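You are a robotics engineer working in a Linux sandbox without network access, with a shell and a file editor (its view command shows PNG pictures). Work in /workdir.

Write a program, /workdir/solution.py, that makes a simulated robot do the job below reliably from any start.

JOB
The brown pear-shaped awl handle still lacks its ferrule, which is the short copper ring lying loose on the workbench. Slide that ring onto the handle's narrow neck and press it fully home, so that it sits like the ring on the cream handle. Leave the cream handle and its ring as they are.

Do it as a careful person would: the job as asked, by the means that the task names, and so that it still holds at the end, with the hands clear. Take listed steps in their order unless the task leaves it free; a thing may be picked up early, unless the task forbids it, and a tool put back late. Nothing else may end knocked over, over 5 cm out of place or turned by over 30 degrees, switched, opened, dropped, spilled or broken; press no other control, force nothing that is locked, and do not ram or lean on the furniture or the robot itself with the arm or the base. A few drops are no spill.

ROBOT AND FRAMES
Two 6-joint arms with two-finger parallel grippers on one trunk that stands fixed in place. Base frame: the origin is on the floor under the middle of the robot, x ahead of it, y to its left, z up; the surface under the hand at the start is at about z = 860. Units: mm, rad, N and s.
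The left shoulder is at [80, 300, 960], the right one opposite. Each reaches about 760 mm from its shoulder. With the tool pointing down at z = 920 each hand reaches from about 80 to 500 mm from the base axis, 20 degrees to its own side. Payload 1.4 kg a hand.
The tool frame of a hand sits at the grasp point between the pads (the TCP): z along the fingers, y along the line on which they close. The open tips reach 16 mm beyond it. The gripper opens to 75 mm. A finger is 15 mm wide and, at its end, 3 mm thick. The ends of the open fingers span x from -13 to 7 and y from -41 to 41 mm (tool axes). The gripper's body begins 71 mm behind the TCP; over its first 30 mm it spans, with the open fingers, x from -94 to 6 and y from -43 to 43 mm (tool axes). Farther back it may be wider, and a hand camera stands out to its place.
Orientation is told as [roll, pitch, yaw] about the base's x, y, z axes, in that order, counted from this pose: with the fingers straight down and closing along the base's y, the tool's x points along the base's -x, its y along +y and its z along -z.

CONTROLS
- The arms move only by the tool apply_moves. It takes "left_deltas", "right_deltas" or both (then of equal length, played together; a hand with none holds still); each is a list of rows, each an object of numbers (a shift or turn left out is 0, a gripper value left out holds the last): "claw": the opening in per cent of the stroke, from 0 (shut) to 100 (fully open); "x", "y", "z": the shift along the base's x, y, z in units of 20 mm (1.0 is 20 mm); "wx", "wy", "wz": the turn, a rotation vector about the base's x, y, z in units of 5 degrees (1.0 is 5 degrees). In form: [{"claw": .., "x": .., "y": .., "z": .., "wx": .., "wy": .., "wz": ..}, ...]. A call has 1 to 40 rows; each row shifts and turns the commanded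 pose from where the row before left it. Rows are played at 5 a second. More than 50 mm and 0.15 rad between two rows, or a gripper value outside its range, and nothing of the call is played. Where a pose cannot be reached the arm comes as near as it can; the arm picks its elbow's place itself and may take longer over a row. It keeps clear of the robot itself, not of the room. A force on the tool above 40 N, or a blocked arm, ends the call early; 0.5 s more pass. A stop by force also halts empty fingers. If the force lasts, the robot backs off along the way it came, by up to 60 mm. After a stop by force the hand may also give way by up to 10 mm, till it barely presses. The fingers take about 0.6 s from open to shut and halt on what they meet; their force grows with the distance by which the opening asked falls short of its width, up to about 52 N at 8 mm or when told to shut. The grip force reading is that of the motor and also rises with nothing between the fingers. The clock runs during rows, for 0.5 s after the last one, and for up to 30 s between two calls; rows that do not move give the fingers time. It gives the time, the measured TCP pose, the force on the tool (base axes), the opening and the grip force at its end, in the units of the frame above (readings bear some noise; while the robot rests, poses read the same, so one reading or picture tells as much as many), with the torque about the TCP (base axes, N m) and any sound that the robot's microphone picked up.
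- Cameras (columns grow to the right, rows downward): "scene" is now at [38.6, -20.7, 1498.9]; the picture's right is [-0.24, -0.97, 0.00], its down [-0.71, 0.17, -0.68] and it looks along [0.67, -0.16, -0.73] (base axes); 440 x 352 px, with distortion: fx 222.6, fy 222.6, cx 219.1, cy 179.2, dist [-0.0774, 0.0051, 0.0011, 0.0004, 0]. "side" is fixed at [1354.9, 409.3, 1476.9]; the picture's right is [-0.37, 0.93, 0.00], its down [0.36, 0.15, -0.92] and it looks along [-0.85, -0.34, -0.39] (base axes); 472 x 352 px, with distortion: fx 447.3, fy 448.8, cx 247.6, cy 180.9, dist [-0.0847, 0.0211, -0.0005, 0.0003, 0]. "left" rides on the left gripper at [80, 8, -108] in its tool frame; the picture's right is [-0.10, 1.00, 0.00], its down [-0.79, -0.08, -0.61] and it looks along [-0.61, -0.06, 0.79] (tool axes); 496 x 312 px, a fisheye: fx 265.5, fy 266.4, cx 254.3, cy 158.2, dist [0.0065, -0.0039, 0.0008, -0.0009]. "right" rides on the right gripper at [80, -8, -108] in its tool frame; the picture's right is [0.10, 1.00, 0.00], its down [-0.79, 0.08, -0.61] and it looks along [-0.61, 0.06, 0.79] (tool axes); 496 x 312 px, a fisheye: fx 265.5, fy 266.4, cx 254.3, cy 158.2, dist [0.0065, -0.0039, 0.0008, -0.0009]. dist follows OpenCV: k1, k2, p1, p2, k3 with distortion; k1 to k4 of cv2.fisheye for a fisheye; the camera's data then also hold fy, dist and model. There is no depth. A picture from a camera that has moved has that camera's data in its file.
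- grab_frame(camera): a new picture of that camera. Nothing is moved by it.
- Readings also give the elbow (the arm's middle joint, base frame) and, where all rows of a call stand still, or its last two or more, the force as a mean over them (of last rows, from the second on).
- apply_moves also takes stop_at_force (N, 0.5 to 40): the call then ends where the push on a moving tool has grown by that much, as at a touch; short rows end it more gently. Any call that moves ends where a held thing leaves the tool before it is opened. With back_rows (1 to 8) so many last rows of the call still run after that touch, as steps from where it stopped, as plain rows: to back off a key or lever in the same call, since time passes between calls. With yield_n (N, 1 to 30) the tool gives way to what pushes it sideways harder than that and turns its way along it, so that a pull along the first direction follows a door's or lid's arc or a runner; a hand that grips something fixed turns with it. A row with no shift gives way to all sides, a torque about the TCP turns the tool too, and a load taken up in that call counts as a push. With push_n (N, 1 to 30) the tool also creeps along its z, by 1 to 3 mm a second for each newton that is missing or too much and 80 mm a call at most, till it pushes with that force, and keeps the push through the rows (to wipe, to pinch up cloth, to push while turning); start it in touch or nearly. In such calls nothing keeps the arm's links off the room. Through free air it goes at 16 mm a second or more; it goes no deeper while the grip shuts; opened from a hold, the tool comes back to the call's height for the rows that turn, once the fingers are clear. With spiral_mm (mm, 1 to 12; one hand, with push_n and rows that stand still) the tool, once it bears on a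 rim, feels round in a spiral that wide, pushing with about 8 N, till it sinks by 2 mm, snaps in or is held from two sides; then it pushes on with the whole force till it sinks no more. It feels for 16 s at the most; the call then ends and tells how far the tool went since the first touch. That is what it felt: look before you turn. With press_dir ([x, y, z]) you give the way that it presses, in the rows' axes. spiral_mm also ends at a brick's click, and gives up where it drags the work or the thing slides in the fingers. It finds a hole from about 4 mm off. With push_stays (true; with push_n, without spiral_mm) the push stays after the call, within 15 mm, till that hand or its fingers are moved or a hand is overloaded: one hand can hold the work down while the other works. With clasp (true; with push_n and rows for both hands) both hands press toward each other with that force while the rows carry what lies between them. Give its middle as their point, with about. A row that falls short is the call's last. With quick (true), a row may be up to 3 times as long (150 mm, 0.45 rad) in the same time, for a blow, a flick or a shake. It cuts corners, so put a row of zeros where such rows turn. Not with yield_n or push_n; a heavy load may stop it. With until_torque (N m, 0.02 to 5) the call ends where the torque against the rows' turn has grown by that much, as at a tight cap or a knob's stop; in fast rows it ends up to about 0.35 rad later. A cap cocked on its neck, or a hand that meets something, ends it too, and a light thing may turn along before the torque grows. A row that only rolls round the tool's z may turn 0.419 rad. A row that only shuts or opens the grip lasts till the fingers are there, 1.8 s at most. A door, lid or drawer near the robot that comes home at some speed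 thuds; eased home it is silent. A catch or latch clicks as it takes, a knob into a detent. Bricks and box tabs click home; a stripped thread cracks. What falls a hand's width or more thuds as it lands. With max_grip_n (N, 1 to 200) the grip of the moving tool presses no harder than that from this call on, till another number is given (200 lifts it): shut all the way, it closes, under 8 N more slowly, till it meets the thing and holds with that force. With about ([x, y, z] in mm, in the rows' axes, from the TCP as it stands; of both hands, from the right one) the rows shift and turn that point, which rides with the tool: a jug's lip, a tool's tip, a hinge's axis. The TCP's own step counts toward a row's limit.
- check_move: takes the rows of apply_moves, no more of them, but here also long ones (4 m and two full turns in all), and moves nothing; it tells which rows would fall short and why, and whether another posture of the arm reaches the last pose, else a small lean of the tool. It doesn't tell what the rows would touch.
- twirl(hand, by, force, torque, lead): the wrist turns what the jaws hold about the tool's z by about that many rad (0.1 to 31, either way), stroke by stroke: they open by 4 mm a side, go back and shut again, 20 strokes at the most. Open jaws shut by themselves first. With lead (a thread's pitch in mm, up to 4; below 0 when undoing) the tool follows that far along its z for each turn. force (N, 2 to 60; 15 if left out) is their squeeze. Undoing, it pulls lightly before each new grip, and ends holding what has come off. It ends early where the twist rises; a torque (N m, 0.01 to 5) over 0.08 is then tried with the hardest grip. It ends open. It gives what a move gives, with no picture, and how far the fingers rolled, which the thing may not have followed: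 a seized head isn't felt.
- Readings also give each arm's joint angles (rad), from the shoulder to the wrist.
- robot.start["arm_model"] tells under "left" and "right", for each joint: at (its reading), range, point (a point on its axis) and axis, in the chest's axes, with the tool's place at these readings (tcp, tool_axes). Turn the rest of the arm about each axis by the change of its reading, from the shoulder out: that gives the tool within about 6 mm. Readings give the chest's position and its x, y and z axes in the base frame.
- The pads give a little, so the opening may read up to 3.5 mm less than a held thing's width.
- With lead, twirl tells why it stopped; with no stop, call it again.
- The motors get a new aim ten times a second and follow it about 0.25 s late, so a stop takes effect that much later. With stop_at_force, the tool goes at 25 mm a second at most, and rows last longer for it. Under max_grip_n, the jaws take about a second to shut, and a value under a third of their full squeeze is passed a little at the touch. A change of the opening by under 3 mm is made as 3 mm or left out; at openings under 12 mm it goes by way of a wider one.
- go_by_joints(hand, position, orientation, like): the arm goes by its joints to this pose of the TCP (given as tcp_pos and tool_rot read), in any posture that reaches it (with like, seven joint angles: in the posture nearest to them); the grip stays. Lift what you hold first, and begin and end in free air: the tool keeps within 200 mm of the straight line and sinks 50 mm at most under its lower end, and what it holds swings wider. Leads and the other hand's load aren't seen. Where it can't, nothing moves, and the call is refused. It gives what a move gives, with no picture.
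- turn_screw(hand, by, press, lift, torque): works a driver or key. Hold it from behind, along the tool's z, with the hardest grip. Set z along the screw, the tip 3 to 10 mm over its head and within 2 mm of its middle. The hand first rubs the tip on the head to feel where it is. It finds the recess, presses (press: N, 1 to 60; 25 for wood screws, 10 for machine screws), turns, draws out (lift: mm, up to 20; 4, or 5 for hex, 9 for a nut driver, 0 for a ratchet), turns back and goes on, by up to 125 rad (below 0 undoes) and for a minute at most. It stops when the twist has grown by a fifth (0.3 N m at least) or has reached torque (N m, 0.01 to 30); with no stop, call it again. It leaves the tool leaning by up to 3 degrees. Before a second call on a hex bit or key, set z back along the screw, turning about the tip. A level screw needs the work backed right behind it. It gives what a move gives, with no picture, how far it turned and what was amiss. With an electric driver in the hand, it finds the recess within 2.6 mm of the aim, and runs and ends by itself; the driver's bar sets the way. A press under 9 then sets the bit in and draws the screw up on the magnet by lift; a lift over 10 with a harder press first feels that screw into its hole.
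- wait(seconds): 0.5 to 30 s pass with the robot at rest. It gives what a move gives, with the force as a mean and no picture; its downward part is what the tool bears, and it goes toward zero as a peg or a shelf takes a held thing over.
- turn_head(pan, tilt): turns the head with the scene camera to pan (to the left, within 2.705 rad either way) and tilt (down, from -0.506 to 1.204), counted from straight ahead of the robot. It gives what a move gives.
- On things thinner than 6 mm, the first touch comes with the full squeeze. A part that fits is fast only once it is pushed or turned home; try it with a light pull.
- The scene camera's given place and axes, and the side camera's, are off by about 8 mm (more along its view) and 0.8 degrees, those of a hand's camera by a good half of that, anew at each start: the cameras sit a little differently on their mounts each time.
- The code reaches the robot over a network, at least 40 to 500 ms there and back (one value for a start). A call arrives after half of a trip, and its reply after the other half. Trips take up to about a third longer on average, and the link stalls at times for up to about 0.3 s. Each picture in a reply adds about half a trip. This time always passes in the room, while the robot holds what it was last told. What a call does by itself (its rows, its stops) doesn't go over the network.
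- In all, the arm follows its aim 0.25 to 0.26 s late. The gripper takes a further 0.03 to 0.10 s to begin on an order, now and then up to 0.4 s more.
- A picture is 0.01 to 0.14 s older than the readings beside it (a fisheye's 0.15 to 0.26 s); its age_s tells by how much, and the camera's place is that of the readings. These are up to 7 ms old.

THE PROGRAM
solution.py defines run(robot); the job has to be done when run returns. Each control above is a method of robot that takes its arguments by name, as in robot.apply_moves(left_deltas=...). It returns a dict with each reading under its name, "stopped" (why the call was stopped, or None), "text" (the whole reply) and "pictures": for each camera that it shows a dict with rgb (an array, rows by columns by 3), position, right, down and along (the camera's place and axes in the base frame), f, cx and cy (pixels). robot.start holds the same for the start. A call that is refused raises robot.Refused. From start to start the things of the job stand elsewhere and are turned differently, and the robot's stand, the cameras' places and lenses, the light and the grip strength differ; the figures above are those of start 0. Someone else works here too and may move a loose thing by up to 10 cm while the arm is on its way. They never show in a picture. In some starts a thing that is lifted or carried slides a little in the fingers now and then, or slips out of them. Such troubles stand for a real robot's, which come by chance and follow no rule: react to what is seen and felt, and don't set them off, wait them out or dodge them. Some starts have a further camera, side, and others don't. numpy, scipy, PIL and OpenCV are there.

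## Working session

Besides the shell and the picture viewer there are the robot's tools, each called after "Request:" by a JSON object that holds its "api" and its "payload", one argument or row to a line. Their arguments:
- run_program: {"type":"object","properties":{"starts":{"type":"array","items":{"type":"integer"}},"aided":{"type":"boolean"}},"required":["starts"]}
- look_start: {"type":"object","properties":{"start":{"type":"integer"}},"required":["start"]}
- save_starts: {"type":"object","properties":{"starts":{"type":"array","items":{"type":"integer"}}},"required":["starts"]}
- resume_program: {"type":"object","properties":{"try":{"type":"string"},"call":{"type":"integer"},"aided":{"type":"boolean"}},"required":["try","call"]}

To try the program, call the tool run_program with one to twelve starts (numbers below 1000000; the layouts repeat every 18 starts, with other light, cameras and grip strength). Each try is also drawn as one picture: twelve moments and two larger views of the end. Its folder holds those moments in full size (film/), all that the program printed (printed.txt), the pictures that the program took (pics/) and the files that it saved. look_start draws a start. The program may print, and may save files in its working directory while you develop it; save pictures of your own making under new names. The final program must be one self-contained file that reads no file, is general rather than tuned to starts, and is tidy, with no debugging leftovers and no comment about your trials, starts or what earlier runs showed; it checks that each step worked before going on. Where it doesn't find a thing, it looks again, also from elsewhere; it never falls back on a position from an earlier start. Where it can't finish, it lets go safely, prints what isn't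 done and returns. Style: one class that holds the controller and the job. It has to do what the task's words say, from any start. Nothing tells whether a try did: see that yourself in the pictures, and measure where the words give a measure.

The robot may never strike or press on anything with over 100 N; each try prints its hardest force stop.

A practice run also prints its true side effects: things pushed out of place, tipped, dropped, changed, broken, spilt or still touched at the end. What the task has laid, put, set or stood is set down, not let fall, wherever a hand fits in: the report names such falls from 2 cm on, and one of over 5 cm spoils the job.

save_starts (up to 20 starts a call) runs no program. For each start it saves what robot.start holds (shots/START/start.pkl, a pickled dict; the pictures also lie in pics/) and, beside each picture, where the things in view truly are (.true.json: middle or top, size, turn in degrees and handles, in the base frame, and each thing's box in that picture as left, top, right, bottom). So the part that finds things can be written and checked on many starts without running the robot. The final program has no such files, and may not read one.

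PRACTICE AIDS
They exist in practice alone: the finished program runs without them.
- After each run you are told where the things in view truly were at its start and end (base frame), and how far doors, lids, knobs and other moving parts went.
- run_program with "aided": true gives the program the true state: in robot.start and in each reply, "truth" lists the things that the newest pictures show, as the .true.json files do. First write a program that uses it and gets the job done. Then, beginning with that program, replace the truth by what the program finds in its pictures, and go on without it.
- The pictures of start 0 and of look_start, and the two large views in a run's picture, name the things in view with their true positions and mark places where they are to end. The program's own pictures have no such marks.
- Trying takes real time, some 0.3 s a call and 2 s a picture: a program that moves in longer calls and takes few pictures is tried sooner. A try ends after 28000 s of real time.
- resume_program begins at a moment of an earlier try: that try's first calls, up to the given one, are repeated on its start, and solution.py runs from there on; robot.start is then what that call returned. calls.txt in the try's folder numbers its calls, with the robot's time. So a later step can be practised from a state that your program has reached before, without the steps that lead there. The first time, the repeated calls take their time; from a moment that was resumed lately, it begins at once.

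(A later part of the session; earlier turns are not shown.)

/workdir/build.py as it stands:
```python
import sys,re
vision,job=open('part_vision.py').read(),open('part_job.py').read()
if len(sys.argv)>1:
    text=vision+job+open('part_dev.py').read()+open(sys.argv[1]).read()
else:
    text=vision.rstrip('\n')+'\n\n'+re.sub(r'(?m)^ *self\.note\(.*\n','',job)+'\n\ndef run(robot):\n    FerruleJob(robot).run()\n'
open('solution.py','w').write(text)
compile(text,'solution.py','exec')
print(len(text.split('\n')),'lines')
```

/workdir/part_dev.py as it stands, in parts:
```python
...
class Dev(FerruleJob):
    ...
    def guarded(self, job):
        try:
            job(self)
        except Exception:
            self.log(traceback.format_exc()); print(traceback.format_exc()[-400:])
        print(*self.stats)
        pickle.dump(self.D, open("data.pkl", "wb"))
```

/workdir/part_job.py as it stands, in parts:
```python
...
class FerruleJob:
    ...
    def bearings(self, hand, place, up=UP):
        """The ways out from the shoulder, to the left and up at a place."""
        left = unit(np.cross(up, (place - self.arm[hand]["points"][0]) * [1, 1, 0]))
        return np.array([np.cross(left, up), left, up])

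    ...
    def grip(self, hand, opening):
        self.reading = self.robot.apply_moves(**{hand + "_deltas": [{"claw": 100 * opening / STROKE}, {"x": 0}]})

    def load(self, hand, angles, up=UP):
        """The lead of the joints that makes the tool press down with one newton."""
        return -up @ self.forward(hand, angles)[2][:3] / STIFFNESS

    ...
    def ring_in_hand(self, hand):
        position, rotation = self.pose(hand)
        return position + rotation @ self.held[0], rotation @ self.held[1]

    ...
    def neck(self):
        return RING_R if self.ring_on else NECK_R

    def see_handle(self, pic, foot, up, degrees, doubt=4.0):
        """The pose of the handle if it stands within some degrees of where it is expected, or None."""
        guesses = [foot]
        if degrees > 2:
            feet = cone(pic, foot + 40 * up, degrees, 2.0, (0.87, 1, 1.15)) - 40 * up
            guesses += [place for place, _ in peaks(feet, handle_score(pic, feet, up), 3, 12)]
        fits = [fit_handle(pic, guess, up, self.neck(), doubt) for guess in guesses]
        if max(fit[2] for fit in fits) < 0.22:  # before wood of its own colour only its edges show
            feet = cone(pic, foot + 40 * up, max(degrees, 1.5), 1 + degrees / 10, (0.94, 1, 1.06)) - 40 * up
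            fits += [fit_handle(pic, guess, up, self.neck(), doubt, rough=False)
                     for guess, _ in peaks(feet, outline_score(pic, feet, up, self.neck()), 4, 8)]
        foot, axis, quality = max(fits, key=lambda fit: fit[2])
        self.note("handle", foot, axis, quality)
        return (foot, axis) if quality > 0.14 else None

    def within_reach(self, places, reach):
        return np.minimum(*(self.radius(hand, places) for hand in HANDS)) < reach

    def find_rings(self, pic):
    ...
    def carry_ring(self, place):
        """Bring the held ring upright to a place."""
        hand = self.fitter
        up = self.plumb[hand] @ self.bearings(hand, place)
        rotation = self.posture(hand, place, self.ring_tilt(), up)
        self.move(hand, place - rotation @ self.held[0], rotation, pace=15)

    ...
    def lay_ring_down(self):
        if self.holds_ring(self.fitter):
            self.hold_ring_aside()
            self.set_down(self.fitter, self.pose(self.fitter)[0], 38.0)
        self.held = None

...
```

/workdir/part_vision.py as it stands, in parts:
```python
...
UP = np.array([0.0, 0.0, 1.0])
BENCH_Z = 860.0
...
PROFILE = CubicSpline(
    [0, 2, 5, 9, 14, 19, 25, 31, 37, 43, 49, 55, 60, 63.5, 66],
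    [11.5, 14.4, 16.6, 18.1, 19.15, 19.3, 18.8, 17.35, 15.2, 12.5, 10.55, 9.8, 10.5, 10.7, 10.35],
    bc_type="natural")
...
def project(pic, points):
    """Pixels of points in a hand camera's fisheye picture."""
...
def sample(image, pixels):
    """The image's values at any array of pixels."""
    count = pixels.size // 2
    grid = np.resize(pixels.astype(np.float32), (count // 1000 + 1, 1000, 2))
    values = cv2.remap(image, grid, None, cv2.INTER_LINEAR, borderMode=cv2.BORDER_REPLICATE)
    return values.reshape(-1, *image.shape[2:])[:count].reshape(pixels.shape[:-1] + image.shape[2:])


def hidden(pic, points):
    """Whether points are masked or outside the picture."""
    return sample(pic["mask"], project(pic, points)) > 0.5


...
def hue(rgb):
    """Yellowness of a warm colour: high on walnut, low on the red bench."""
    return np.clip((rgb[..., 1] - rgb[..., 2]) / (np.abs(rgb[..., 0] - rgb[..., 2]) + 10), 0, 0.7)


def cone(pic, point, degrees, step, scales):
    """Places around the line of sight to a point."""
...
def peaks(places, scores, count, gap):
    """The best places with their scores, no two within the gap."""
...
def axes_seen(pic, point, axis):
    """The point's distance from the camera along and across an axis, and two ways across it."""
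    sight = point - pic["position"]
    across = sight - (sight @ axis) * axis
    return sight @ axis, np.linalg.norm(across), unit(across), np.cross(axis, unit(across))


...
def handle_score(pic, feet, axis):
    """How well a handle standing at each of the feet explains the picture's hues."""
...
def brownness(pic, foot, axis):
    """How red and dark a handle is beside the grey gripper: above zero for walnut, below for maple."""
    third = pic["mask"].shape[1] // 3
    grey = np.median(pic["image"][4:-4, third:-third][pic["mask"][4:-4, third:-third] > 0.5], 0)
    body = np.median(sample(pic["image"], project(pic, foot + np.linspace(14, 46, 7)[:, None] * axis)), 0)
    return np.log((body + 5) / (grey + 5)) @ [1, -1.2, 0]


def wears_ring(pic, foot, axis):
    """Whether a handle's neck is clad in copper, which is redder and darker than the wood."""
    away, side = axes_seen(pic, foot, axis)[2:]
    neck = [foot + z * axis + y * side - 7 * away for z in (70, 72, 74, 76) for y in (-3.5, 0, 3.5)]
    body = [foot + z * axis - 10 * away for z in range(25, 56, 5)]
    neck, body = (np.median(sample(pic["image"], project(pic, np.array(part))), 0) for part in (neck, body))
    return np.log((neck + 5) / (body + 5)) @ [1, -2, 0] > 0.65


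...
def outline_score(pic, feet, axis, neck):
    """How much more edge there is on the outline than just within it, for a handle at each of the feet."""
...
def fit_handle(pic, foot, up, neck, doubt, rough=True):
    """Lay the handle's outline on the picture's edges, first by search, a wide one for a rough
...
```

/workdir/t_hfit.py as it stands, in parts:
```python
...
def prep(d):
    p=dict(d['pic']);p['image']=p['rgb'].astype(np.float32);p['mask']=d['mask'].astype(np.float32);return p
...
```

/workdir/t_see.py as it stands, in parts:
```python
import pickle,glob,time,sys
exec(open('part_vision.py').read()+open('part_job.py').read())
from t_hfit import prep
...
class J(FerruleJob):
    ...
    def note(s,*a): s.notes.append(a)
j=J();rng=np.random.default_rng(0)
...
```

```bash
cd /workdir && cat > t_see2.py <<'EOF'
from t_see import *
def plain(p,foot,axis):
    side=axes_seen(p,foot+40*axis,axis)[3]
    z=np.linspace(10,62,14)[:,None,None]
    pts=(foot+z*axis+np.linspace(-.7,.7,5)[:,None]*PROFILE(z)*side).reshape(-1,3)
    c=sample(cv2.GaussianBlur(p['image'],(0,0),.8),project(p,pts))[~hidden(p,pts)]
    h=hue(c); return np.percentile(h,80)-np.percentile(h,20), np.median(h)
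T=[];F=[]
for f in sorted(glob.glob('runs/02[7-9]_*/data.pkl')+glob.glob('runs/03*/data.pkl')):
    D=pickle.load(open(f,'rb')); c=0
    for d in D:
        if not d.get('fits') or d['fits'][0][0]!='handle' or d['T']['htilt']>8: continue
        p=prep(d);ft=d['fits'][0];true=d['T']['handle']-40*UP
        if ft[3]>.15: T.append([ft[3],*plain(p,*ft[1:3]),ft[1][2]-BENCH_Z,np.degrees(np.arccos(ft[2][2])),brownness(p,*ft[1:3])])
        if np.linalg.norm(true-p['position'])>190 and c<3:
            c+=1;side=axes_seen(p,true,UP)[3]
            for s in (-90,90):
                j.see_handle(p,true+side*s,UP,10.);_,a,b,q=j.notes[-1]
                if q>.125 and np.linalg.norm(a-true)>25: F.append([q,*plain(p,a,b),a[2]-BENCH_Z,np.degrees(np.arccos(b[2])),brownness(p,a,b)])
np.set_printoptions(precision=2)
print(len(T));print(np.percentile(T,[0,1,5,50,95,99,100],axis=0).T);print(np.array(F))
EOF
time timeout 560 python3 t_see2.py
```

```text
1477
[[  0.16   0.18   0.2    0.29   0.34   0.39   0.41]
 [  0.01   0.01   0.01   0.03   0.06   0.07   0.08]
 [  0.29   0.3    0.31   0.34   0.37   0.39   0.41]
 [-18.37 -13.91 -10.91   5.34  18.35  33.61  39.1 ]
 [  0.08   0.3    0.82   2.08   5.52   7.94  10.25]
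 [ -0.32  -0.21  -0.12   0.09   0.21   0.42   0.53]]
[[  0.13   0.15   0.27  32.93   0.84   0.29]
 [  0.14   0.17   0.4   41.35  13.98  -0.53]
 [  0.13   0.2    0.39  26.88   0.89  -0.01]
 [  0.13   0.11   0.25  27.18   2.16   0.25]
 [  0.18   0.13   0.27  -0.67   0.77   0.3 ]
 [  0.21   0.2    0.69  11.3    6.83  -0.49]
 [  0.14   0.01   0.27 -43.04   6.63   1.07]
 [  0.14   0.16   0.32  38.87   0.66   0.2 ]
 [  0.15   0.4    0.47  36.01   9.99  -0.42]
 [  0.15   0.09   0.46  53.99   2.14   0.15]
 [  0.14   0.16   0.4   42.39  11.45  -0.57]
 [  0.14   0.09   0.34  43.52   4.75   0.28]
 [  0.13   0.04   0.33  47.46   4.14   0.07]
 [  0.13   0.07   0.46  15.01   1.97  -0.12]
 [  0.14   0.14   0.26   7.77   2.26   0.34]
 [  0.14   0.16   0.32  31.97   2.77   0.35]
 [  0.16   0.13   0.28  46.17   0.43   0.38]
 [  0.13   0.07   0.33  44.22   5.08   0.31]
 [  0.15   0.11   0.42   9.71   1.9   -0.  ]
 [  0.15   0.04   0.25  -4.11   3.11   0.43]
 [  0.15   0.14   0.45   9.26   2.86  -0.08]
 [  0.15   0.05   0.32  44.08   2.21   0.26]
 [  0.15   0.18   0.67  14.24  10.89  -0.41]
 [  0.14   0.24   0.43  44.22   4.02  -0.07]
 [  0.16   0.1    0.42   9.18   8.68  -0.27]
 [  0.14   0.15   0.4    7.63   3.36  -0.05]]
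real	1m19.536s
user	2m12.923s
sys	0m1.975s
```

```bash
cd /workdir && python3 - <<'EOF'
s=open('part_vision.py').read()
def rep(a,b):
    global s
    assert s.count(a)==1,(a,s.count(a))
    s=s.replace(a,b)
rep('''def wears_ring(''','''def mottle(pic, foot, axis):
    """How much the hue varies within a handle's outline: little on the handle, much on clutter."""
    side, z = axes_seen(pic, foot, axis)[3], np.linspace(10, 62, 14)[:, None, None]
    points = (foot + z * axis + np.linspace(-0.7, 0.7, 5)[:, None] * PROFILE(z) * side).reshape(-1, 3)
    hues = hue(sample(cv2.GaussianBlur(pic["image"], (0, 0), 0.8), project(pic, points[~hidden(pic, points)])))
    return np.ptp(np.percentile(hues, [20, 80])) if len(hues) else 1.0


def wears_ring(''')
open('part_vision.py','w').write(s)
s=open('part_job.py').read()
i=s.index('    def see_handle('); j=s.index('    def within_reach(')
s=s[:i]+'''    def see_handle(self, pic, foot, up, degrees, doubt=4.0):
        """The pose of the handle if it stands within some degrees of where it is expected, or None."""
        def fit(guess, rough=True):
            place, axis, quality = fit_handle(pic, guess, up, self.neck(), doubt, rough)
            return place, axis, quality - max(0, mottle(pic, place, axis) - 0.06)

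        fits = [fit(foot)]
        if degrees > 2:
            feet = cone(pic, foot + 40 * up, degrees, 2.0, (0.87, 1, 1.15)) - 40 * up
            fits += [fit(guess) for guess, _ in peaks(feet, handle_score(pic, feet, up), 3, 12)]
        if max(quality for _, _, quality in fits) < 0.22:  # before wood of its own colour only its edges show
            feet = cone(pic, foot + 40 * up, max(degrees, 1.5), 1 + degrees / 10, (0.94, 1, 1.06)) - 40 * up
            fits += [fit(guess, False) for guess, _ in peaks(feet, outline_score(pic, feet, up, self.neck()), 4, 8)]
        foot, axis, quality = max(fits, key=lambda fit: fit[2])
        self.note("handle", foot, axis, quality)
        return (foot, axis) if quality > 0.145 else None

'''+s[j:]
open('part_job.py','w').write(s)
EOF
python3 - <<'EOF'
import os; os.chdir('/workdir')
import sys; sys.path.insert(0,'.')
from part_vision import *
print(sample(np.zeros((10,10,3),np.float32),np.zeros((0,2))).shape)
EOF
timeout 560 python3 t_see.py | grep -v "030_start103 .* 0.1[5-9] " ; grep -B3 -A3 "STOP stopped" runs/030_start111/log.txt | cut -c1-200
```

```text
(0, 3)
027_start44/ 45 0.2 [-1.2 -1.8 -2.8]
027_start44/ 105 0.2 [-3.2  0.4 -0.9]
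028_start44/ 43 0.18 [ 1.9 -3.6 -1.9]
028_start44/ 252 0.2 [-2.4  0.7 -0.6]
   FALSE 029_start51/ 24 0.15 [ -24.8 -118.3   -4.1]
030_start103 68 0.2 [ 0.4 -3.2 10.1]
1.0 0.3075632882672687
030_start102 21 was [ 499.4 -195.9  850.7] now [ 482.7 -198.9  859.1] [ 1.5 -2.4]
030_start102 23 was [ 495.2 -196.9  852.3] now [ 482.8 -199.7  858.9] [ 1.4 -0.9]
030_start102 59 was [ 500.6 -195.2  849.6] now [ 483.7 -199.6  858.6] [ 2.6 -0.4]
030_start102 67 was [ 489.5 -197.6  856.3] now [ 484.  -199.   858.8] [ 0.4 -0.2]
030_start103 25 was [573.  -75.8 859.4] now [558.7 -65.  864.4] [-1.   1.5]
030_start103 27 was [542.  -57.  868.6] now [559.3 -64.4 864.7] [-2.1 -0.1]
028_start45 19 was [588.8 -25.4 853.3] now [588.6 -25.4 853.3] [3.3 1.3]
028_start45 21 was [581.9 -28.1 856.3] now [584.8 -26.9 855. ] [4.5 0.1]
028_start45 23 was [584.5 -30.  855.6] now [586.7 -30.1 854.8] [3.1 2. ]
028_start45 25 was [586.2 -29.5 854.6] now [586.6 -30.3 854.7] [3.9 2.2]
107 press 3 [-0.6  0.4 -2.1]
108 press 8 [-1.6  0.9 -3.2]
109 press 13 [-3.3  1.2 -5. ]
110 STOP stopped in row 7 (right hand): the arm was blocked (hand on something outside); the commanded pose is now the measured one ['heard: snap'] {'heard': 'snap'}
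111    mv right [-3.6 -1.8 24.5] err [-3.1  0.   1.5] [0.  0.5 0.1] r 532 z 976 w 10.9
112    mv right [ 2.9 -1.  -1.4] err [ 1.5 -0.4  2.7] [-0.3 -0.2 -0.2] r 532 z 976 w 10.9
113 handle [ 549.5 -100.1  858.2] [ 3.6 -0.5] 0.16 true [557. -97. 900.] 0
```

```bash
cd /workdir && cat > exp33.py <<'EOF'


class Faulty(Dev):
    """Practice only: wrong beliefs and own drops, to exercise the recovery paths."""
    def __init__(self, robot):
        self.left = 1
        super().__init__(robot)
        self.mode = {548: "handle_off", 635: "ring_off", 527: "lay", 470: "handle_off", 675: "drop_high", 693: "drop_neck"}[int(self.T["handle"][0])]
        self.stats.append(self.mode)

    def once(self, mode):
        hit = self.mode == mode and self.left > 0
        self.left -= hit
        return hit

    def slide_on(self):
        if self.once("handle_off"):
            self.handle = self.handle + [-30, -85, 0]
        if self.once("lay"):
            self.carry_ring(self.ring_in_hand(self.fitter)[0] + [-60, 0, 90]); self.lay_ring_down(); return None
        if self.once("drop_high"):
            self.carry_ring(self.handle * [1, 1, 0] + [-35, 0, 0] @ self.bearings(self.fitter, self.handle) + [0, 60, 970]); self.grip(self.fitter, 30); self.grip(self.fitter, 0); return None
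        foot = super().slide_on()
        if self.once("drop_neck"):
            self.grip(self.fitter, 30); return None
        return foot

    def take_ring(self, foot):
        return super().take_ring(foot + self.once("ring_off") * np.array([20, -80, 0]))


def run(robot):
    s = Faulty(robot); s.guarded(Dev.run)
EOF
python3 build.py exp33.py
```

```text
1297 lines
```

Request:
{"api": "run_program", "payload": {
  "starts": [112,113,114,115,116,117],
  "aided": true
}}

```text
start 112: the program ran to its end; ended at 170 s after 123 calls; force stops 0; side effects: none; picture: runs/031_start112/film.png
truly, at the start (base frame, mm): walnut awl handle middle [548.0, 126.0, 900.0], turned -52.0 degrees; copper ferrule middle [480.0, -100.0, 867.0], turned -90.0 degrees; sliding caliper middle [664.0, -280.0, 863.0], turned 90.0 degrees; caliper slider middle [656.0, -341.0, 864.0], slid to -0.0 (shut 0.0, open 120.0); speed dial middle [632.0, 494.0, 967.0], turned to 0.0 degrees (shut 0.0, open 270.0); half-inch copper pipe middle [715.0, -295.0, 868.0], turned -89.0 degrees; pencil middle [700.0, -130.0, 864.0], turned -5.0 degrees; lathe switch middle [637.0, 542.0, 965.0], turned to -16.0 degrees (shut -16.0, open 16.0); steel awl shaft middle [769.0, -270.0, 862.0], turned 0.0 degrees; spindle gouge middle [811.0, 237.0, 877.0], turned -1.0 degrees; cherry blank middle [705.0, -55.0, 880.0], turned -3.0 degrees; maple blank middle [700.0, 20.0, 880.0], turned 2.0 degrees; parting tool middle [811.0, 169.0, 877.0], turned 1.0 degrees; roughing gouge middle [811.0, 305.0, 877.0], turned 2.0 degrees; steel awl shaft middle [820.0, -270.0, 862.0], turned -175.0 degrees
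truly, at the end (base frame, mm): walnut awl handle middle [547.0, 123.0, 900.0], turned -52.0 degrees; copper ferrule middle [547.0, 123.0, 933.0], turned -66.0 degrees; sliding caliper middle [664.0, -280.0, 863.0], turned 90.0 degrees; speed dial middle [632.0, 494.0, 967.0], turned to 0.0 degrees (shut 0.0, open 270.0); caliper slider middle [656.0, -341.0, 864.0], slid to -0.0 (shut 0.0, open 120.0); lathe switch middle [637.0, 542.0, 965.0], turned to -16.0 degrees (shut -16.0, open 16.0); half-inch copper pipe middle [715.0, -295.0, 868.0], turned -89.0 degrees; pencil middle [700.0, -130.0, 864.0], turned -5.0 degrees; spindle gouge middle [811.0, 237.0, 877.0], turned -1.0 degrees; steel awl shaft middle [769.0, -270.0, 862.0], turned 0.0 degrees; cherry blank middle [705.0, -55.0, 880.0], turned -3.0 degrees; maple blank middle [700.0, 20.0, 880.0], turned 2.0 degrees; parting tool middle [811.0, 169.0, 877.0], turned 1.0 degrees; roughing gouge middle [811.0, 305.0, 877.0], turned 2.0 degrees; steel awl shaft middle [820.0, -270.0, 862.0], turned -175.0 degrees; tailstock screw handwheel middle [749.0, 610.0, 1129.0], turned to -0.0 degrees (shut 0.0, open 360.0)
truly, parts that move: caliper slider slides from 0 (shut) to 120 (open) mm: -0 at the start, -0 to -0 on the way, -0 at the end; speed dial turns from 0 (shut) to 270 (open) degrees: 0 at the start, 0 to 0 on the way, 0 at the end; lathe switch turns from -16 (shut) to 16 (open) degrees: -16 at the start, -16 to -16 on the way, -16 at the end; tailstock screw handwheel turns from 0 (shut) to 360 (open) degrees: -0 at the start, -0 to -0 on the way, -0 at the end
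The ring is pressed home.
handle_off G 8/4:-8 r0.1 G

start 113: the program ran to its end; ended at 218 s after 148 calls; force stops 0; side effects: none; picture: runs/031_start113/film.png
truly, at the start (base frame, mm): walnut awl handle middle [635.0, 175.0, 900.0], turned 60.0 degrees; caliper slider middle [505.0, -280.0, 864.0], slid to -0.0 (shut 0.0, open 120.0); sliding caliper middle [554.0, -243.0, 863.0], turned 45.0 degrees; half-inch copper pipe middle [580.0, -290.0, 868.0], turned -134.0 degrees; steel awl shaft middle [636.0, -311.0, 862.0], turned -45.0 degrees; paint brush middle [583.0, -477.0, 868.0], turned -45.0 degrees; steel awl shaft middle [672.0, -346.0, 862.0], turned 140.0 degrees; pencil middle [686.0, -163.0, 864.0], turned -50.0 degrees; copper ferrule middle [552.0, 14.0, 867.0], turned -135.0 degrees; wooden mallet middle [781.0, -407.0, 890.0], turned -135.0 degrees; cherry blank middle [742.0, -113.0, 880.0], turned -48.0 degrees
truly, at the end (base frame, mm): walnut awl handle middle [637.0, 171.0, 900.0], turned 62.0 degrees; caliper slider middle [505.0, -280.0, 864.0], slid to -0.0 (shut 0.0, open 120.0); sliding caliper middle [554.0, -243.0, 863.0], turned 45.0 degrees; half-inch copper pipe middle [580.0, -290.0, 868.0], turned -134.0 degrees; copper ferrule middle [637.0, 171.0, 933.0], turned -111.0 degrees; steel awl shaft middle [636.0, -311.0, 862.0], turned -45.0 degrees; steel awl shaft middle [672.0, -346.0, 862.0], turned 140.0 degrees; paint brush middle [583.0, -477.0, 868.0], turned -45.0 degrees; pencil middle [686.0, -163.0, 864.0], turned -50.0 degrees; wooden mallet middle [781.0, -407.0, 890.0], turned -135.0 degrees; cherry blank middle [742.0, -113.0, 880.0], turned -48.0 degrees; copper ferrule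 middle [849.0, -226.0, 933.0], turned -135.0 degrees; maple awl handle middle [849.0, -226.0, 900.0], turned -135.0 degrees; maple blank middle [792.0, -57.0, 880.0], turned -43.0 degrees
truly, parts that move: caliper slider slides from 0 (shut) to 120 (open) mm: -0 at the start, -0 to -0 on the way, -0 at the end
The ring is pressed home.
ring_off the ring was not picked up G 8/4:-9 r0.5 G

start 114: the program ran to its end; ended at 270 s after 168 calls; force stops 0; side effects: none; picture: runs/031_start114/film.png
truly, at the start (base frame, mm): walnut awl handle middle [527.0, 64.0, 900.0], turned 6.0 degrees; caliper slider middle [505.0, -351.0, 864.0], slid to -0.0 (shut 0.0, open 120.0); sliding caliper middle [554.0, -314.0, 863.0], turned 45.0 degrees; half-inch copper pipe middle [580.0, -361.0, 868.0], turned -134.0 degrees; steel awl shaft middle [636.0, -381.0, 862.0], turned -45.0 degrees; copper ferrule middle [552.0, -57.0, 867.0], turned -135.0 degrees; pencil middle [686.0, -233.0, 864.0], turned -50.0 degrees; steel awl shaft middle [672.0, -417.0, 862.0], turned 140.0 degrees; paint brush middle [583.0, -548.0, 868.0], turned -45.0 degrees; cherry blank middle [742.0, -184.0, 880.0], turned -48.0 degrees; wooden mallet middle [781.0, -477.0, 890.0], turned -135.0 degrees; maple blank middle [792.0, -127.0, 880.0], turned -43.0 degrees
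truly, at the end (base frame, mm): walnut awl handle middle [531.0, 61.0, 900.0], turned -6.0 degrees; caliper slider middle [505.0, -351.0, 864.0], slid to -0.0 (shut 0.0, open 120.0); sliding caliper middle [554.0, -314.0, 863.0], turned 45.0 degrees; half-inch copper pipe middle [580.0, -361.0, 868.0], turned -134.0 degrees; copper ferrule middle [531.0, 61.0, 933.0], turned -132.0 degrees; steel awl shaft middle [636.0, -381.0, 862.0], turned -45.0 degrees; pencil middle [686.0, -233.0, 864.0], turned -50.0 degrees; steel awl shaft middle [672.0, -417.0, 862.0], turned 140.0 degrees; cherry blank middle [742.0, -184.0, 880.0], turned -48.0 degrees; paint brush middle [583.0, -548.0, 868.0], turned -45.0 degrees; wooden mallet middle [781.0, -477.0, 890.0], turned -135.0 degrees; copper ferrule middle [849.0, -297.0, 933.0], turned -135.0 degrees; maple blank middle [792.0, -127.0, 880.0], turned -43.0 degrees; maple awl handle middle [849.0, -297.0, 900.0], turned -135.0 degrees
truly, parts that move: caliper slider slides from 0 (shut) to 120 (open) mm: -0 at the start, -0 to -0 on the way, -0 at the end
The ring is pressed home.
lay G the ring did not go onto the neck 8/4:1 9/6:-10 r0.2 G G

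start 115: the program ran to its end; ended at 102 s after 61 calls; force stops 0; side effects: none; picture: runs/031_start115/film.png
truly, at the start (base frame, mm): walnut awl handle middle [470.0, 42.0, 900.0], turned 167.0 degrees; caliper slider middle [606.0, -291.0, 864.0], slid to -0.0 (shut 0.0, open 120.0); sliding caliper middle [614.0, -230.0, 863.0], turned 90.0 degrees; copper ferrule middle [430.0, -50.0, 867.0], turned -90.0 degrees; half-inch copper pipe middle [665.0, -245.0, 868.0], turned -89.0 degrees; speed dial middle [582.0, 544.0, 967.0], turned to 0.0 degrees (shut 0.0, open 270.0); spindle gouge middle [761.0, 287.0, 877.0], turned -1.0 degrees; pencil middle [650.0, -80.0, 864.0], turned -5.0 degrees; steel awl shaft middle [719.0, -220.0, 862.0], turned 0.0 degrees; maple blank middle [650.0, 70.0, 880.0], turned 2.0 degrees; lathe switch middle [587.0, 592.0, 965.0], turned to -16.0 degrees (shut -16.0, open 16.0); parting tool middle [761.0, 219.0, 877.0], turned 1.0 degrees; roughing gouge middle [761.0, 355.0, 877.0], turned 2.0 degrees; steel awl shaft middle [770.0, -220.0, 862.0], turned -175.0 degrees; cherry blank middle [655.0, -5.0, 880.0], turned -3.0 degrees; round-nose scraper middle [761.0, 151.0, 877.0], turned -2.0 degrees
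truly, at the end (base frame, mm): walnut awl handle middle [469.0, 39.0, 900.0], turned 165.0 degrees; caliper slider middle [606.0, -291.0, 864.0], slid to -0.0 (shut 0.0, open 120.0); sliding caliper middle [614.0, -230.0, 863.0], turned 90.0 degrees; copper ferrule middle [469.0, 39.0, 933.0], turned -84.0 degrees; half-inch copper pipe middle [665.0, -245.0, 868.0], turned -89.0 degrees; speed dial middle [582.0, 544.0, 967.0], turned to 0.0 degrees (shut 0.0, open 270.0); spindle gouge middle [761.0, 287.0, 877.0], turned -1.0 degrees; maple blank middle [650.0, 70.0, 880.0], turned 2.0 degrees; steel awl shaft middle [719.0, -220.0, 862.0], turned 0.0 degrees; pencil middle [650.0, -80.0, 864.0], turned -5.0 degrees; lathe switch middle [587.0, 592.0, 965.0], turned to -16.0 degrees (shut -16.0, open 16.0); parting tool middle [761.0, 219.0, 877.0], turned 1.0 degrees; roughing gouge middle [761.0, 355.0, 877.0], turned 2.0 degrees; steel awl shaft middle [770.0, -220.0, 862.0], turned -175.0 degrees; round-nose scraper middle [761.0, 151.0, 877.0], turned -2.0 degrees; cherry blank middle [655.0, -5.0, 880.0], turned -3.0 degrees
truly, parts that move: caliper slider slides from 0 (shut) to 120 (open) mm: -0 at the start, -0 to -0 on the way, -0 at the end; speed dial turns from 0 (shut) to 270 (open) degrees: 0 at the start, 0 to 0 on the way, 0 at the end; lathe switch turns from -16 (shut) to 16 (open) degrees: -16 at the start, -16 to -16 on the way, -16 at the end
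The ring is pressed home.
handle_off 8/4:-11 STOP(press_home@56) r0.2

start 116: the program ran to its end; ended at 228 s after 157 calls; force stops 0; side effects: none; picture: runs/031_start116/film.png
truly, at the start (base frame, mm): walnut awl handle middle [675.0, -12.0, 900.0], turned 101.0 degrees; caliper slider middle [505.0, -351.0, 864.0], slid to -0.0 (shut 0.0, open 120.0); sliding caliper middle [554.0, -314.0, 863.0], turned 45.0 degrees; half-inch copper pipe middle [580.0, -361.0, 868.0], turned -134.0 degrees; steel awl shaft middle [636.0, -381.0, 862.0], turned -45.0 degrees; copper ferrule middle [552.0, -57.0, 867.0], turned -135.0 degrees; pencil middle [686.0, -233.0, 864.0], turned -50.0 degrees; steel awl shaft middle [672.0, -417.0, 862.0], turned 140.0 degrees; paint brush middle [583.0, -548.0, 868.0], turned -45.0 degrees; cherry blank middle [742.0, -184.0, 880.0], turned -48.0 degrees; wooden mallet middle [781.0, -477.0, 890.0], turned -135.0 degrees; maple blank middle [792.0, -127.0, 880.0], turned -43.0 degrees
truly, at the end (base frame, mm): walnut awl handle middle [676.0, -13.0, 900.0], turned 103.0 degrees; caliper slider middle [505.0, -351.0, 864.0], slid to -0.0 (shut 0.0, open 120.0); sliding caliper middle [554.0, -314.0, 863.0], turned 45.0 degrees; half-inch copper pipe middle [580.0, -361.0, 868.0], turned -134.0 degrees; steel awl shaft middle [636.0, -381.0, 862.0], turned -45.0 degrees; pencil middle [686.0, -233.0, 864.0], turned -50.0 degrees; steel awl shaft middle [672.0, -417.0, 862.0], turned 140.0 degrees; cherry blank middle [742.0, -184.0, 880.0], turned -48.0 degrees; paint brush middle [583.0, -548.0, 868.0], turned -45.0 degrees; copper ferrule middle [676.0, -13.0, 933.0], turned -122.0 degrees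; wooden mallet middle [781.0, -477.0, 890.0], turned -135.0 degrees; copper ferrule middle [849.0, -297.0, 933.0], turned -135.0 degrees; maple blank middle [792.0, -127.0, 880.0], turned -43.0 degrees; maple awl handle middle [849.0, -297.0, 900.0], turned -135.0 degrees
truly, parts that move: caliper slider slides from 0 (shut) to 120 (open) mm: -0 at the start, -0 to -0 on the way, -0 at the end
The ring is pressed home.
drop_high G the ring did not go onto the neck the ring was not picked up 8/4:-9 r0.3 G

start 117: the program ran to its end; ended at 659 s after 438 calls; force stops 0; side effects: walnut awl handle was pushed out of place; picture: runs/031_start117/film.png
truly, at the start (base frame, mm): walnut awl handle middle [693.0, 38.0, 900.0], turned -147.0 degrees; caliper slider middle [541.0, -316.0, 864.0], slid to -0.0 (shut 0.0, open 120.0); sliding caliper middle [590.0, -279.0, 863.0], turned 45.0 degrees; half-inch copper pipe middle [615.0, -325.0, 868.0], turned -134.0 degrees; steel awl shaft middle [671.0, -346.0, 862.0], turned -45.0 degrees; paint brush middle [619.0, -513.0, 868.0], turned -45.0 degrees; steel awl shaft middle [707.0, -382.0, 862.0], turned 140.0 degrees; copper ferrule middle [587.0, -21.0, 867.0], turned -135.0 degrees; pencil middle [721.0, -198.0, 864.0], turned -50.0 degrees; cherry blank middle [778.0, -148.0, 880.0], turned -48.0 degrees; wooden mallet middle [817.0, -442.0, 890.0], turned -135.0 degrees
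truly, at the end (base frame, mm): walnut awl handle middle [520.0, -62.0, 900.0], turned -165.0 degrees; caliper slider middle [541.0, -316.0, 864.0], slid to -0.0 (shut 0.0, open 120.0); sliding caliper middle [590.0, -279.0, 863.0], turned 45.0 degrees; copper ferrule middle [520.0, -62.0, 934.0], turned -137.0 degrees; half-inch copper pipe middle [615.0, -325.0, 868.0], turned -134.0 degrees; steel awl shaft middle [671.0, -346.0, 862.0], turned -45.0 degrees; pencil middle [721.0, -198.0, 864.0], turned -50.0 degrees; steel awl shaft middle [707.0, -382.0, 862.0], turned 140.0 degrees; paint brush middle [619.0, -513.0, 868.0], turned -45.0 degrees; cherry blank middle [778.0, -148.0, 880.0], turned -48.0 degrees; wooden mallet middle [817.0, -442.0, 890.0], turned -135.0 degrees
truly, parts that move: caliper slider slides from 0 (shut) to 120 (open) mm: -0 at the start, -0 to -0 on the way, -0 at the end
Not done: the ring was not picked up; the handle does not stand in its place.
drop_neck G 8/4:-10 the ring did not go onto the neck the ring was not picked up the ring was not picked up the ring was not picked up the ring was not picked up the ring was not picked up the ring was not picked up the ring was not picked up
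```

```bash
cd /workdir && wc -l part_vision.py part_job.py part_dev.py build.py exp30.py exp33.py && cat build.py part_dev.py exp30.py exp33.py
```

```text
  431 part_vision.py
  745 part_job.py
   87 part_dev.py
    9 build.py
    4 exp30.py
   33 exp33.py
 1309 total
import sys,re
vision,job=open('part_vision.py').read(),open('part_job.py').read()
if len(sys.argv)>1:
    text=vision+job+open('part_dev.py').read()+open(sys.argv[1]).read()
else:
    text=vision.rstrip('\n')+'\n\n'+re.sub(r'(?m)^ *self\.note\(.*\n','',job)+'\n\ndef run(robot):\n    FerruleJob(robot).run()\n'
open('solution.py','w').write(text)
compile(text,'solution.py','exec')
print(len(text.split('\n')),'lines')

import pickle, traceback
np.set_printoptions(suppress=True, precision=1, linewidth=220)


class Dev(FerruleJob):
    REPEAT = 0
    SPY = False

    def __init__(self, robot):
        super().__init__(robot)
        self.out, self.D, self.T, self.tag, self.n = open("log.txt", "w"), [], {}, "", 0
        self.stats = []
        self.upd(robot.start)
        grab, moves = robot.grab_frame, robot.apply_moves

        class Proxy:
            start, Refused = robot.start, robot.Refused

            def grab_frame(_, **k):
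                r = grab(**k); self.n += 1; self.upd(r); return r

            def apply_moves(_, **k):
                r = moves(**k); self.n += 1
                odd = [l for l in r["text"].split("\n") if "sound" in l or "heard" in l]
                if r["stopped"]: self.stats.append("STOP(%s@%d)" % (self.tag, self.n))
                if r["stopped"] or odd: self.log("STOP", r["stopped"], odd, {k: v for k, v in r.items() if "heard" in k or "sound" in k})
                return r
        self.robot = Proxy()
        for name in ("locate_handle", "fetch_ring", "fetch_handle", "put_ring_on", "press_home", "return_handle", "take_ring", "take_handle", "carry_handle", "search", "lay_ring_down"):
            self.wrap(name)

    def wrap(self, name):
        f = getattr(self, name)

        def g(*a, **k):
            self.log("==", name); old, self.tag = self.tag, name
            r = f(*a, **k)
            self.tag = old; self.log("== end", name, r, "t", self.reading["t"])
            return r
        setattr(self, name, g)

    def upd(self, r):
        for t in r.get("truth", []):
            if t["name"] == "walnut awl handle": self.T.update(handle=np.array(t["centre"]), htilt=t["tilt"])
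            if t["name"] == "copper ferrule" and t["centre"][0] < 790: self.T.update(ring=np.array(t["centre"]), rtilt=t["tilt"])

    def log(self, *a):
        print(self.n, *[round(float(x), 2) if isinstance(x, (float, np.floating)) else x for x in a], file=self.out, flush=True)

    def note(self, what, *a):
        T = self.T if len(self.T) == 4 else None
        if what == "righted": self.stats.append("%d/%d:%d" % (a[1], a[2], a[0][2]))
        if what == "trouble" and a[0]: self.stats.append(a[0])
        if what in ("ring", "handle"):
            if self.D: self.D[-1].setdefault("fits", []).append((what, *a[:3]))
            a = (a[0], np.degrees(a[1][:2]), *a[2:])
            if T: a = (*a, "true", T[what], T[what[0] + "tilt"])
        if what in ("ring?", "handle?") and T: a = (*a, "off", a[0] - T[what[:-1]] + [0, 0, 7 if what == "ring?" else 40])
        if what == "held": a = (a[0], np.degrees(np.arctan2(-a[1][0], -a[1][2])), a[2])
        if what in ("at", "dragged", "eased", "pushed", "righted", "deeper", "over", "recess") and T: a = (*a, "true", self.bearings(self.fitter, T["handle"]) @ (T["ring"] - T["handle"] - [0, 0, 47]), T["handle"], T["htilt"], T["rtilt"])
        if what == "carried": a = (*a, self.opening(self.helper), self.pose(self.helper)[0], *((T["handle"], T["htilt"]) if T else ()))
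        if what == "gripped": self.stats.append("G")
        if what == "recess": self.stats.append("r%.1f" % a[0])
        if what in ("ring?", "handle?") and a[-3 if T else -1] < -1.5: return
        self.log(what, *a)

    def look(self, hand):
        pic = super().look(hand)
        keep = {k: v for k, v in pic.items() if k not in ("image", "mask")}
        self.D.append(dict(tag=self.tag + str(self.n), cam=hand, pic=keep, mask=pic["mask"] > .5, T=dict(self.T), pose=self.pose(hand), width=self.opening(hand), n=self.n, held=self.held))
        return pic

    def move(self, hand, position, rotation=None, *a, **k):
        p0 = self.pose(hand)[0]
        ok = super().move(hand, position, rotation, *a, **k)
        B = self.bearings(hand, p0)
        self.log("   mv", hand, B @ (position - p0), "err", B @ (self.pose(hand)[0] - position), "" if rotation is None else np.degrees(B @ turn_between(rotation, self.pose(hand)[1])), "r %d z %d w %.1f" % (self.radius(hand, position), position[2], self.opening(hand)))
        return ok

    def guarded(self, job):
        try:
            job(self)
        except Exception:
            self.log(traceback.format_exc()); print(traceback.format_exc()[-400:])
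        print(*self.stats)
        pickle.dump(self.D, open("data.pkl", "wb"))


def run(robot):
    s = Dev(robot); s.guarded(Dev.run)


class Faulty(Dev):
    """Practice only: wrong beliefs and own drops, to exercise the recovery paths."""
    def __init__(self, robot):
        self.left = 1
        super().__init__(robot)
        self.mode = {548: "handle_off", 635: "ring_off", 527: "lay", 470: "handle_off", 675: "drop_high", 693: "drop_neck"}[int(self.T["handle"][0])]
        self.stats.append(self.mode)

    def once(self, mode):
        hit = self.mode == mode and self.left > 0
        self.left -= hit
        return hit

    def slide_on(self):
        if self.once("handle_off"):
            self.handle = self.handle + [-30, -85, 0]
        if self.once("lay"):
            self.carry_ring(self.ring_in_hand(self.fitter)[0] + [-60, 0, 90]); self.lay_ring_down(); return None
        if self.once("drop_high"):
            self.carry_ring(self.handle * [1, 1, 0] + [-35, 0, 0] @ self.bearings(self.fitter, self.handle) + [0, 60, 970]); self.grip(self.fitter, 30); self.grip(self.fitter, 0); return None
        foot = super().slide_on()
        if self.once("drop_neck"):
            self.grip(self.fitter, 30); return None
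        return foot

    def take_ring(self, foot):
        return super().take_ring(foot + self.once("ring_off") * np.array([20, -80, 0]))


def run(robot):
    s = Faulty(robot); s.guarded(Dev.run)
```

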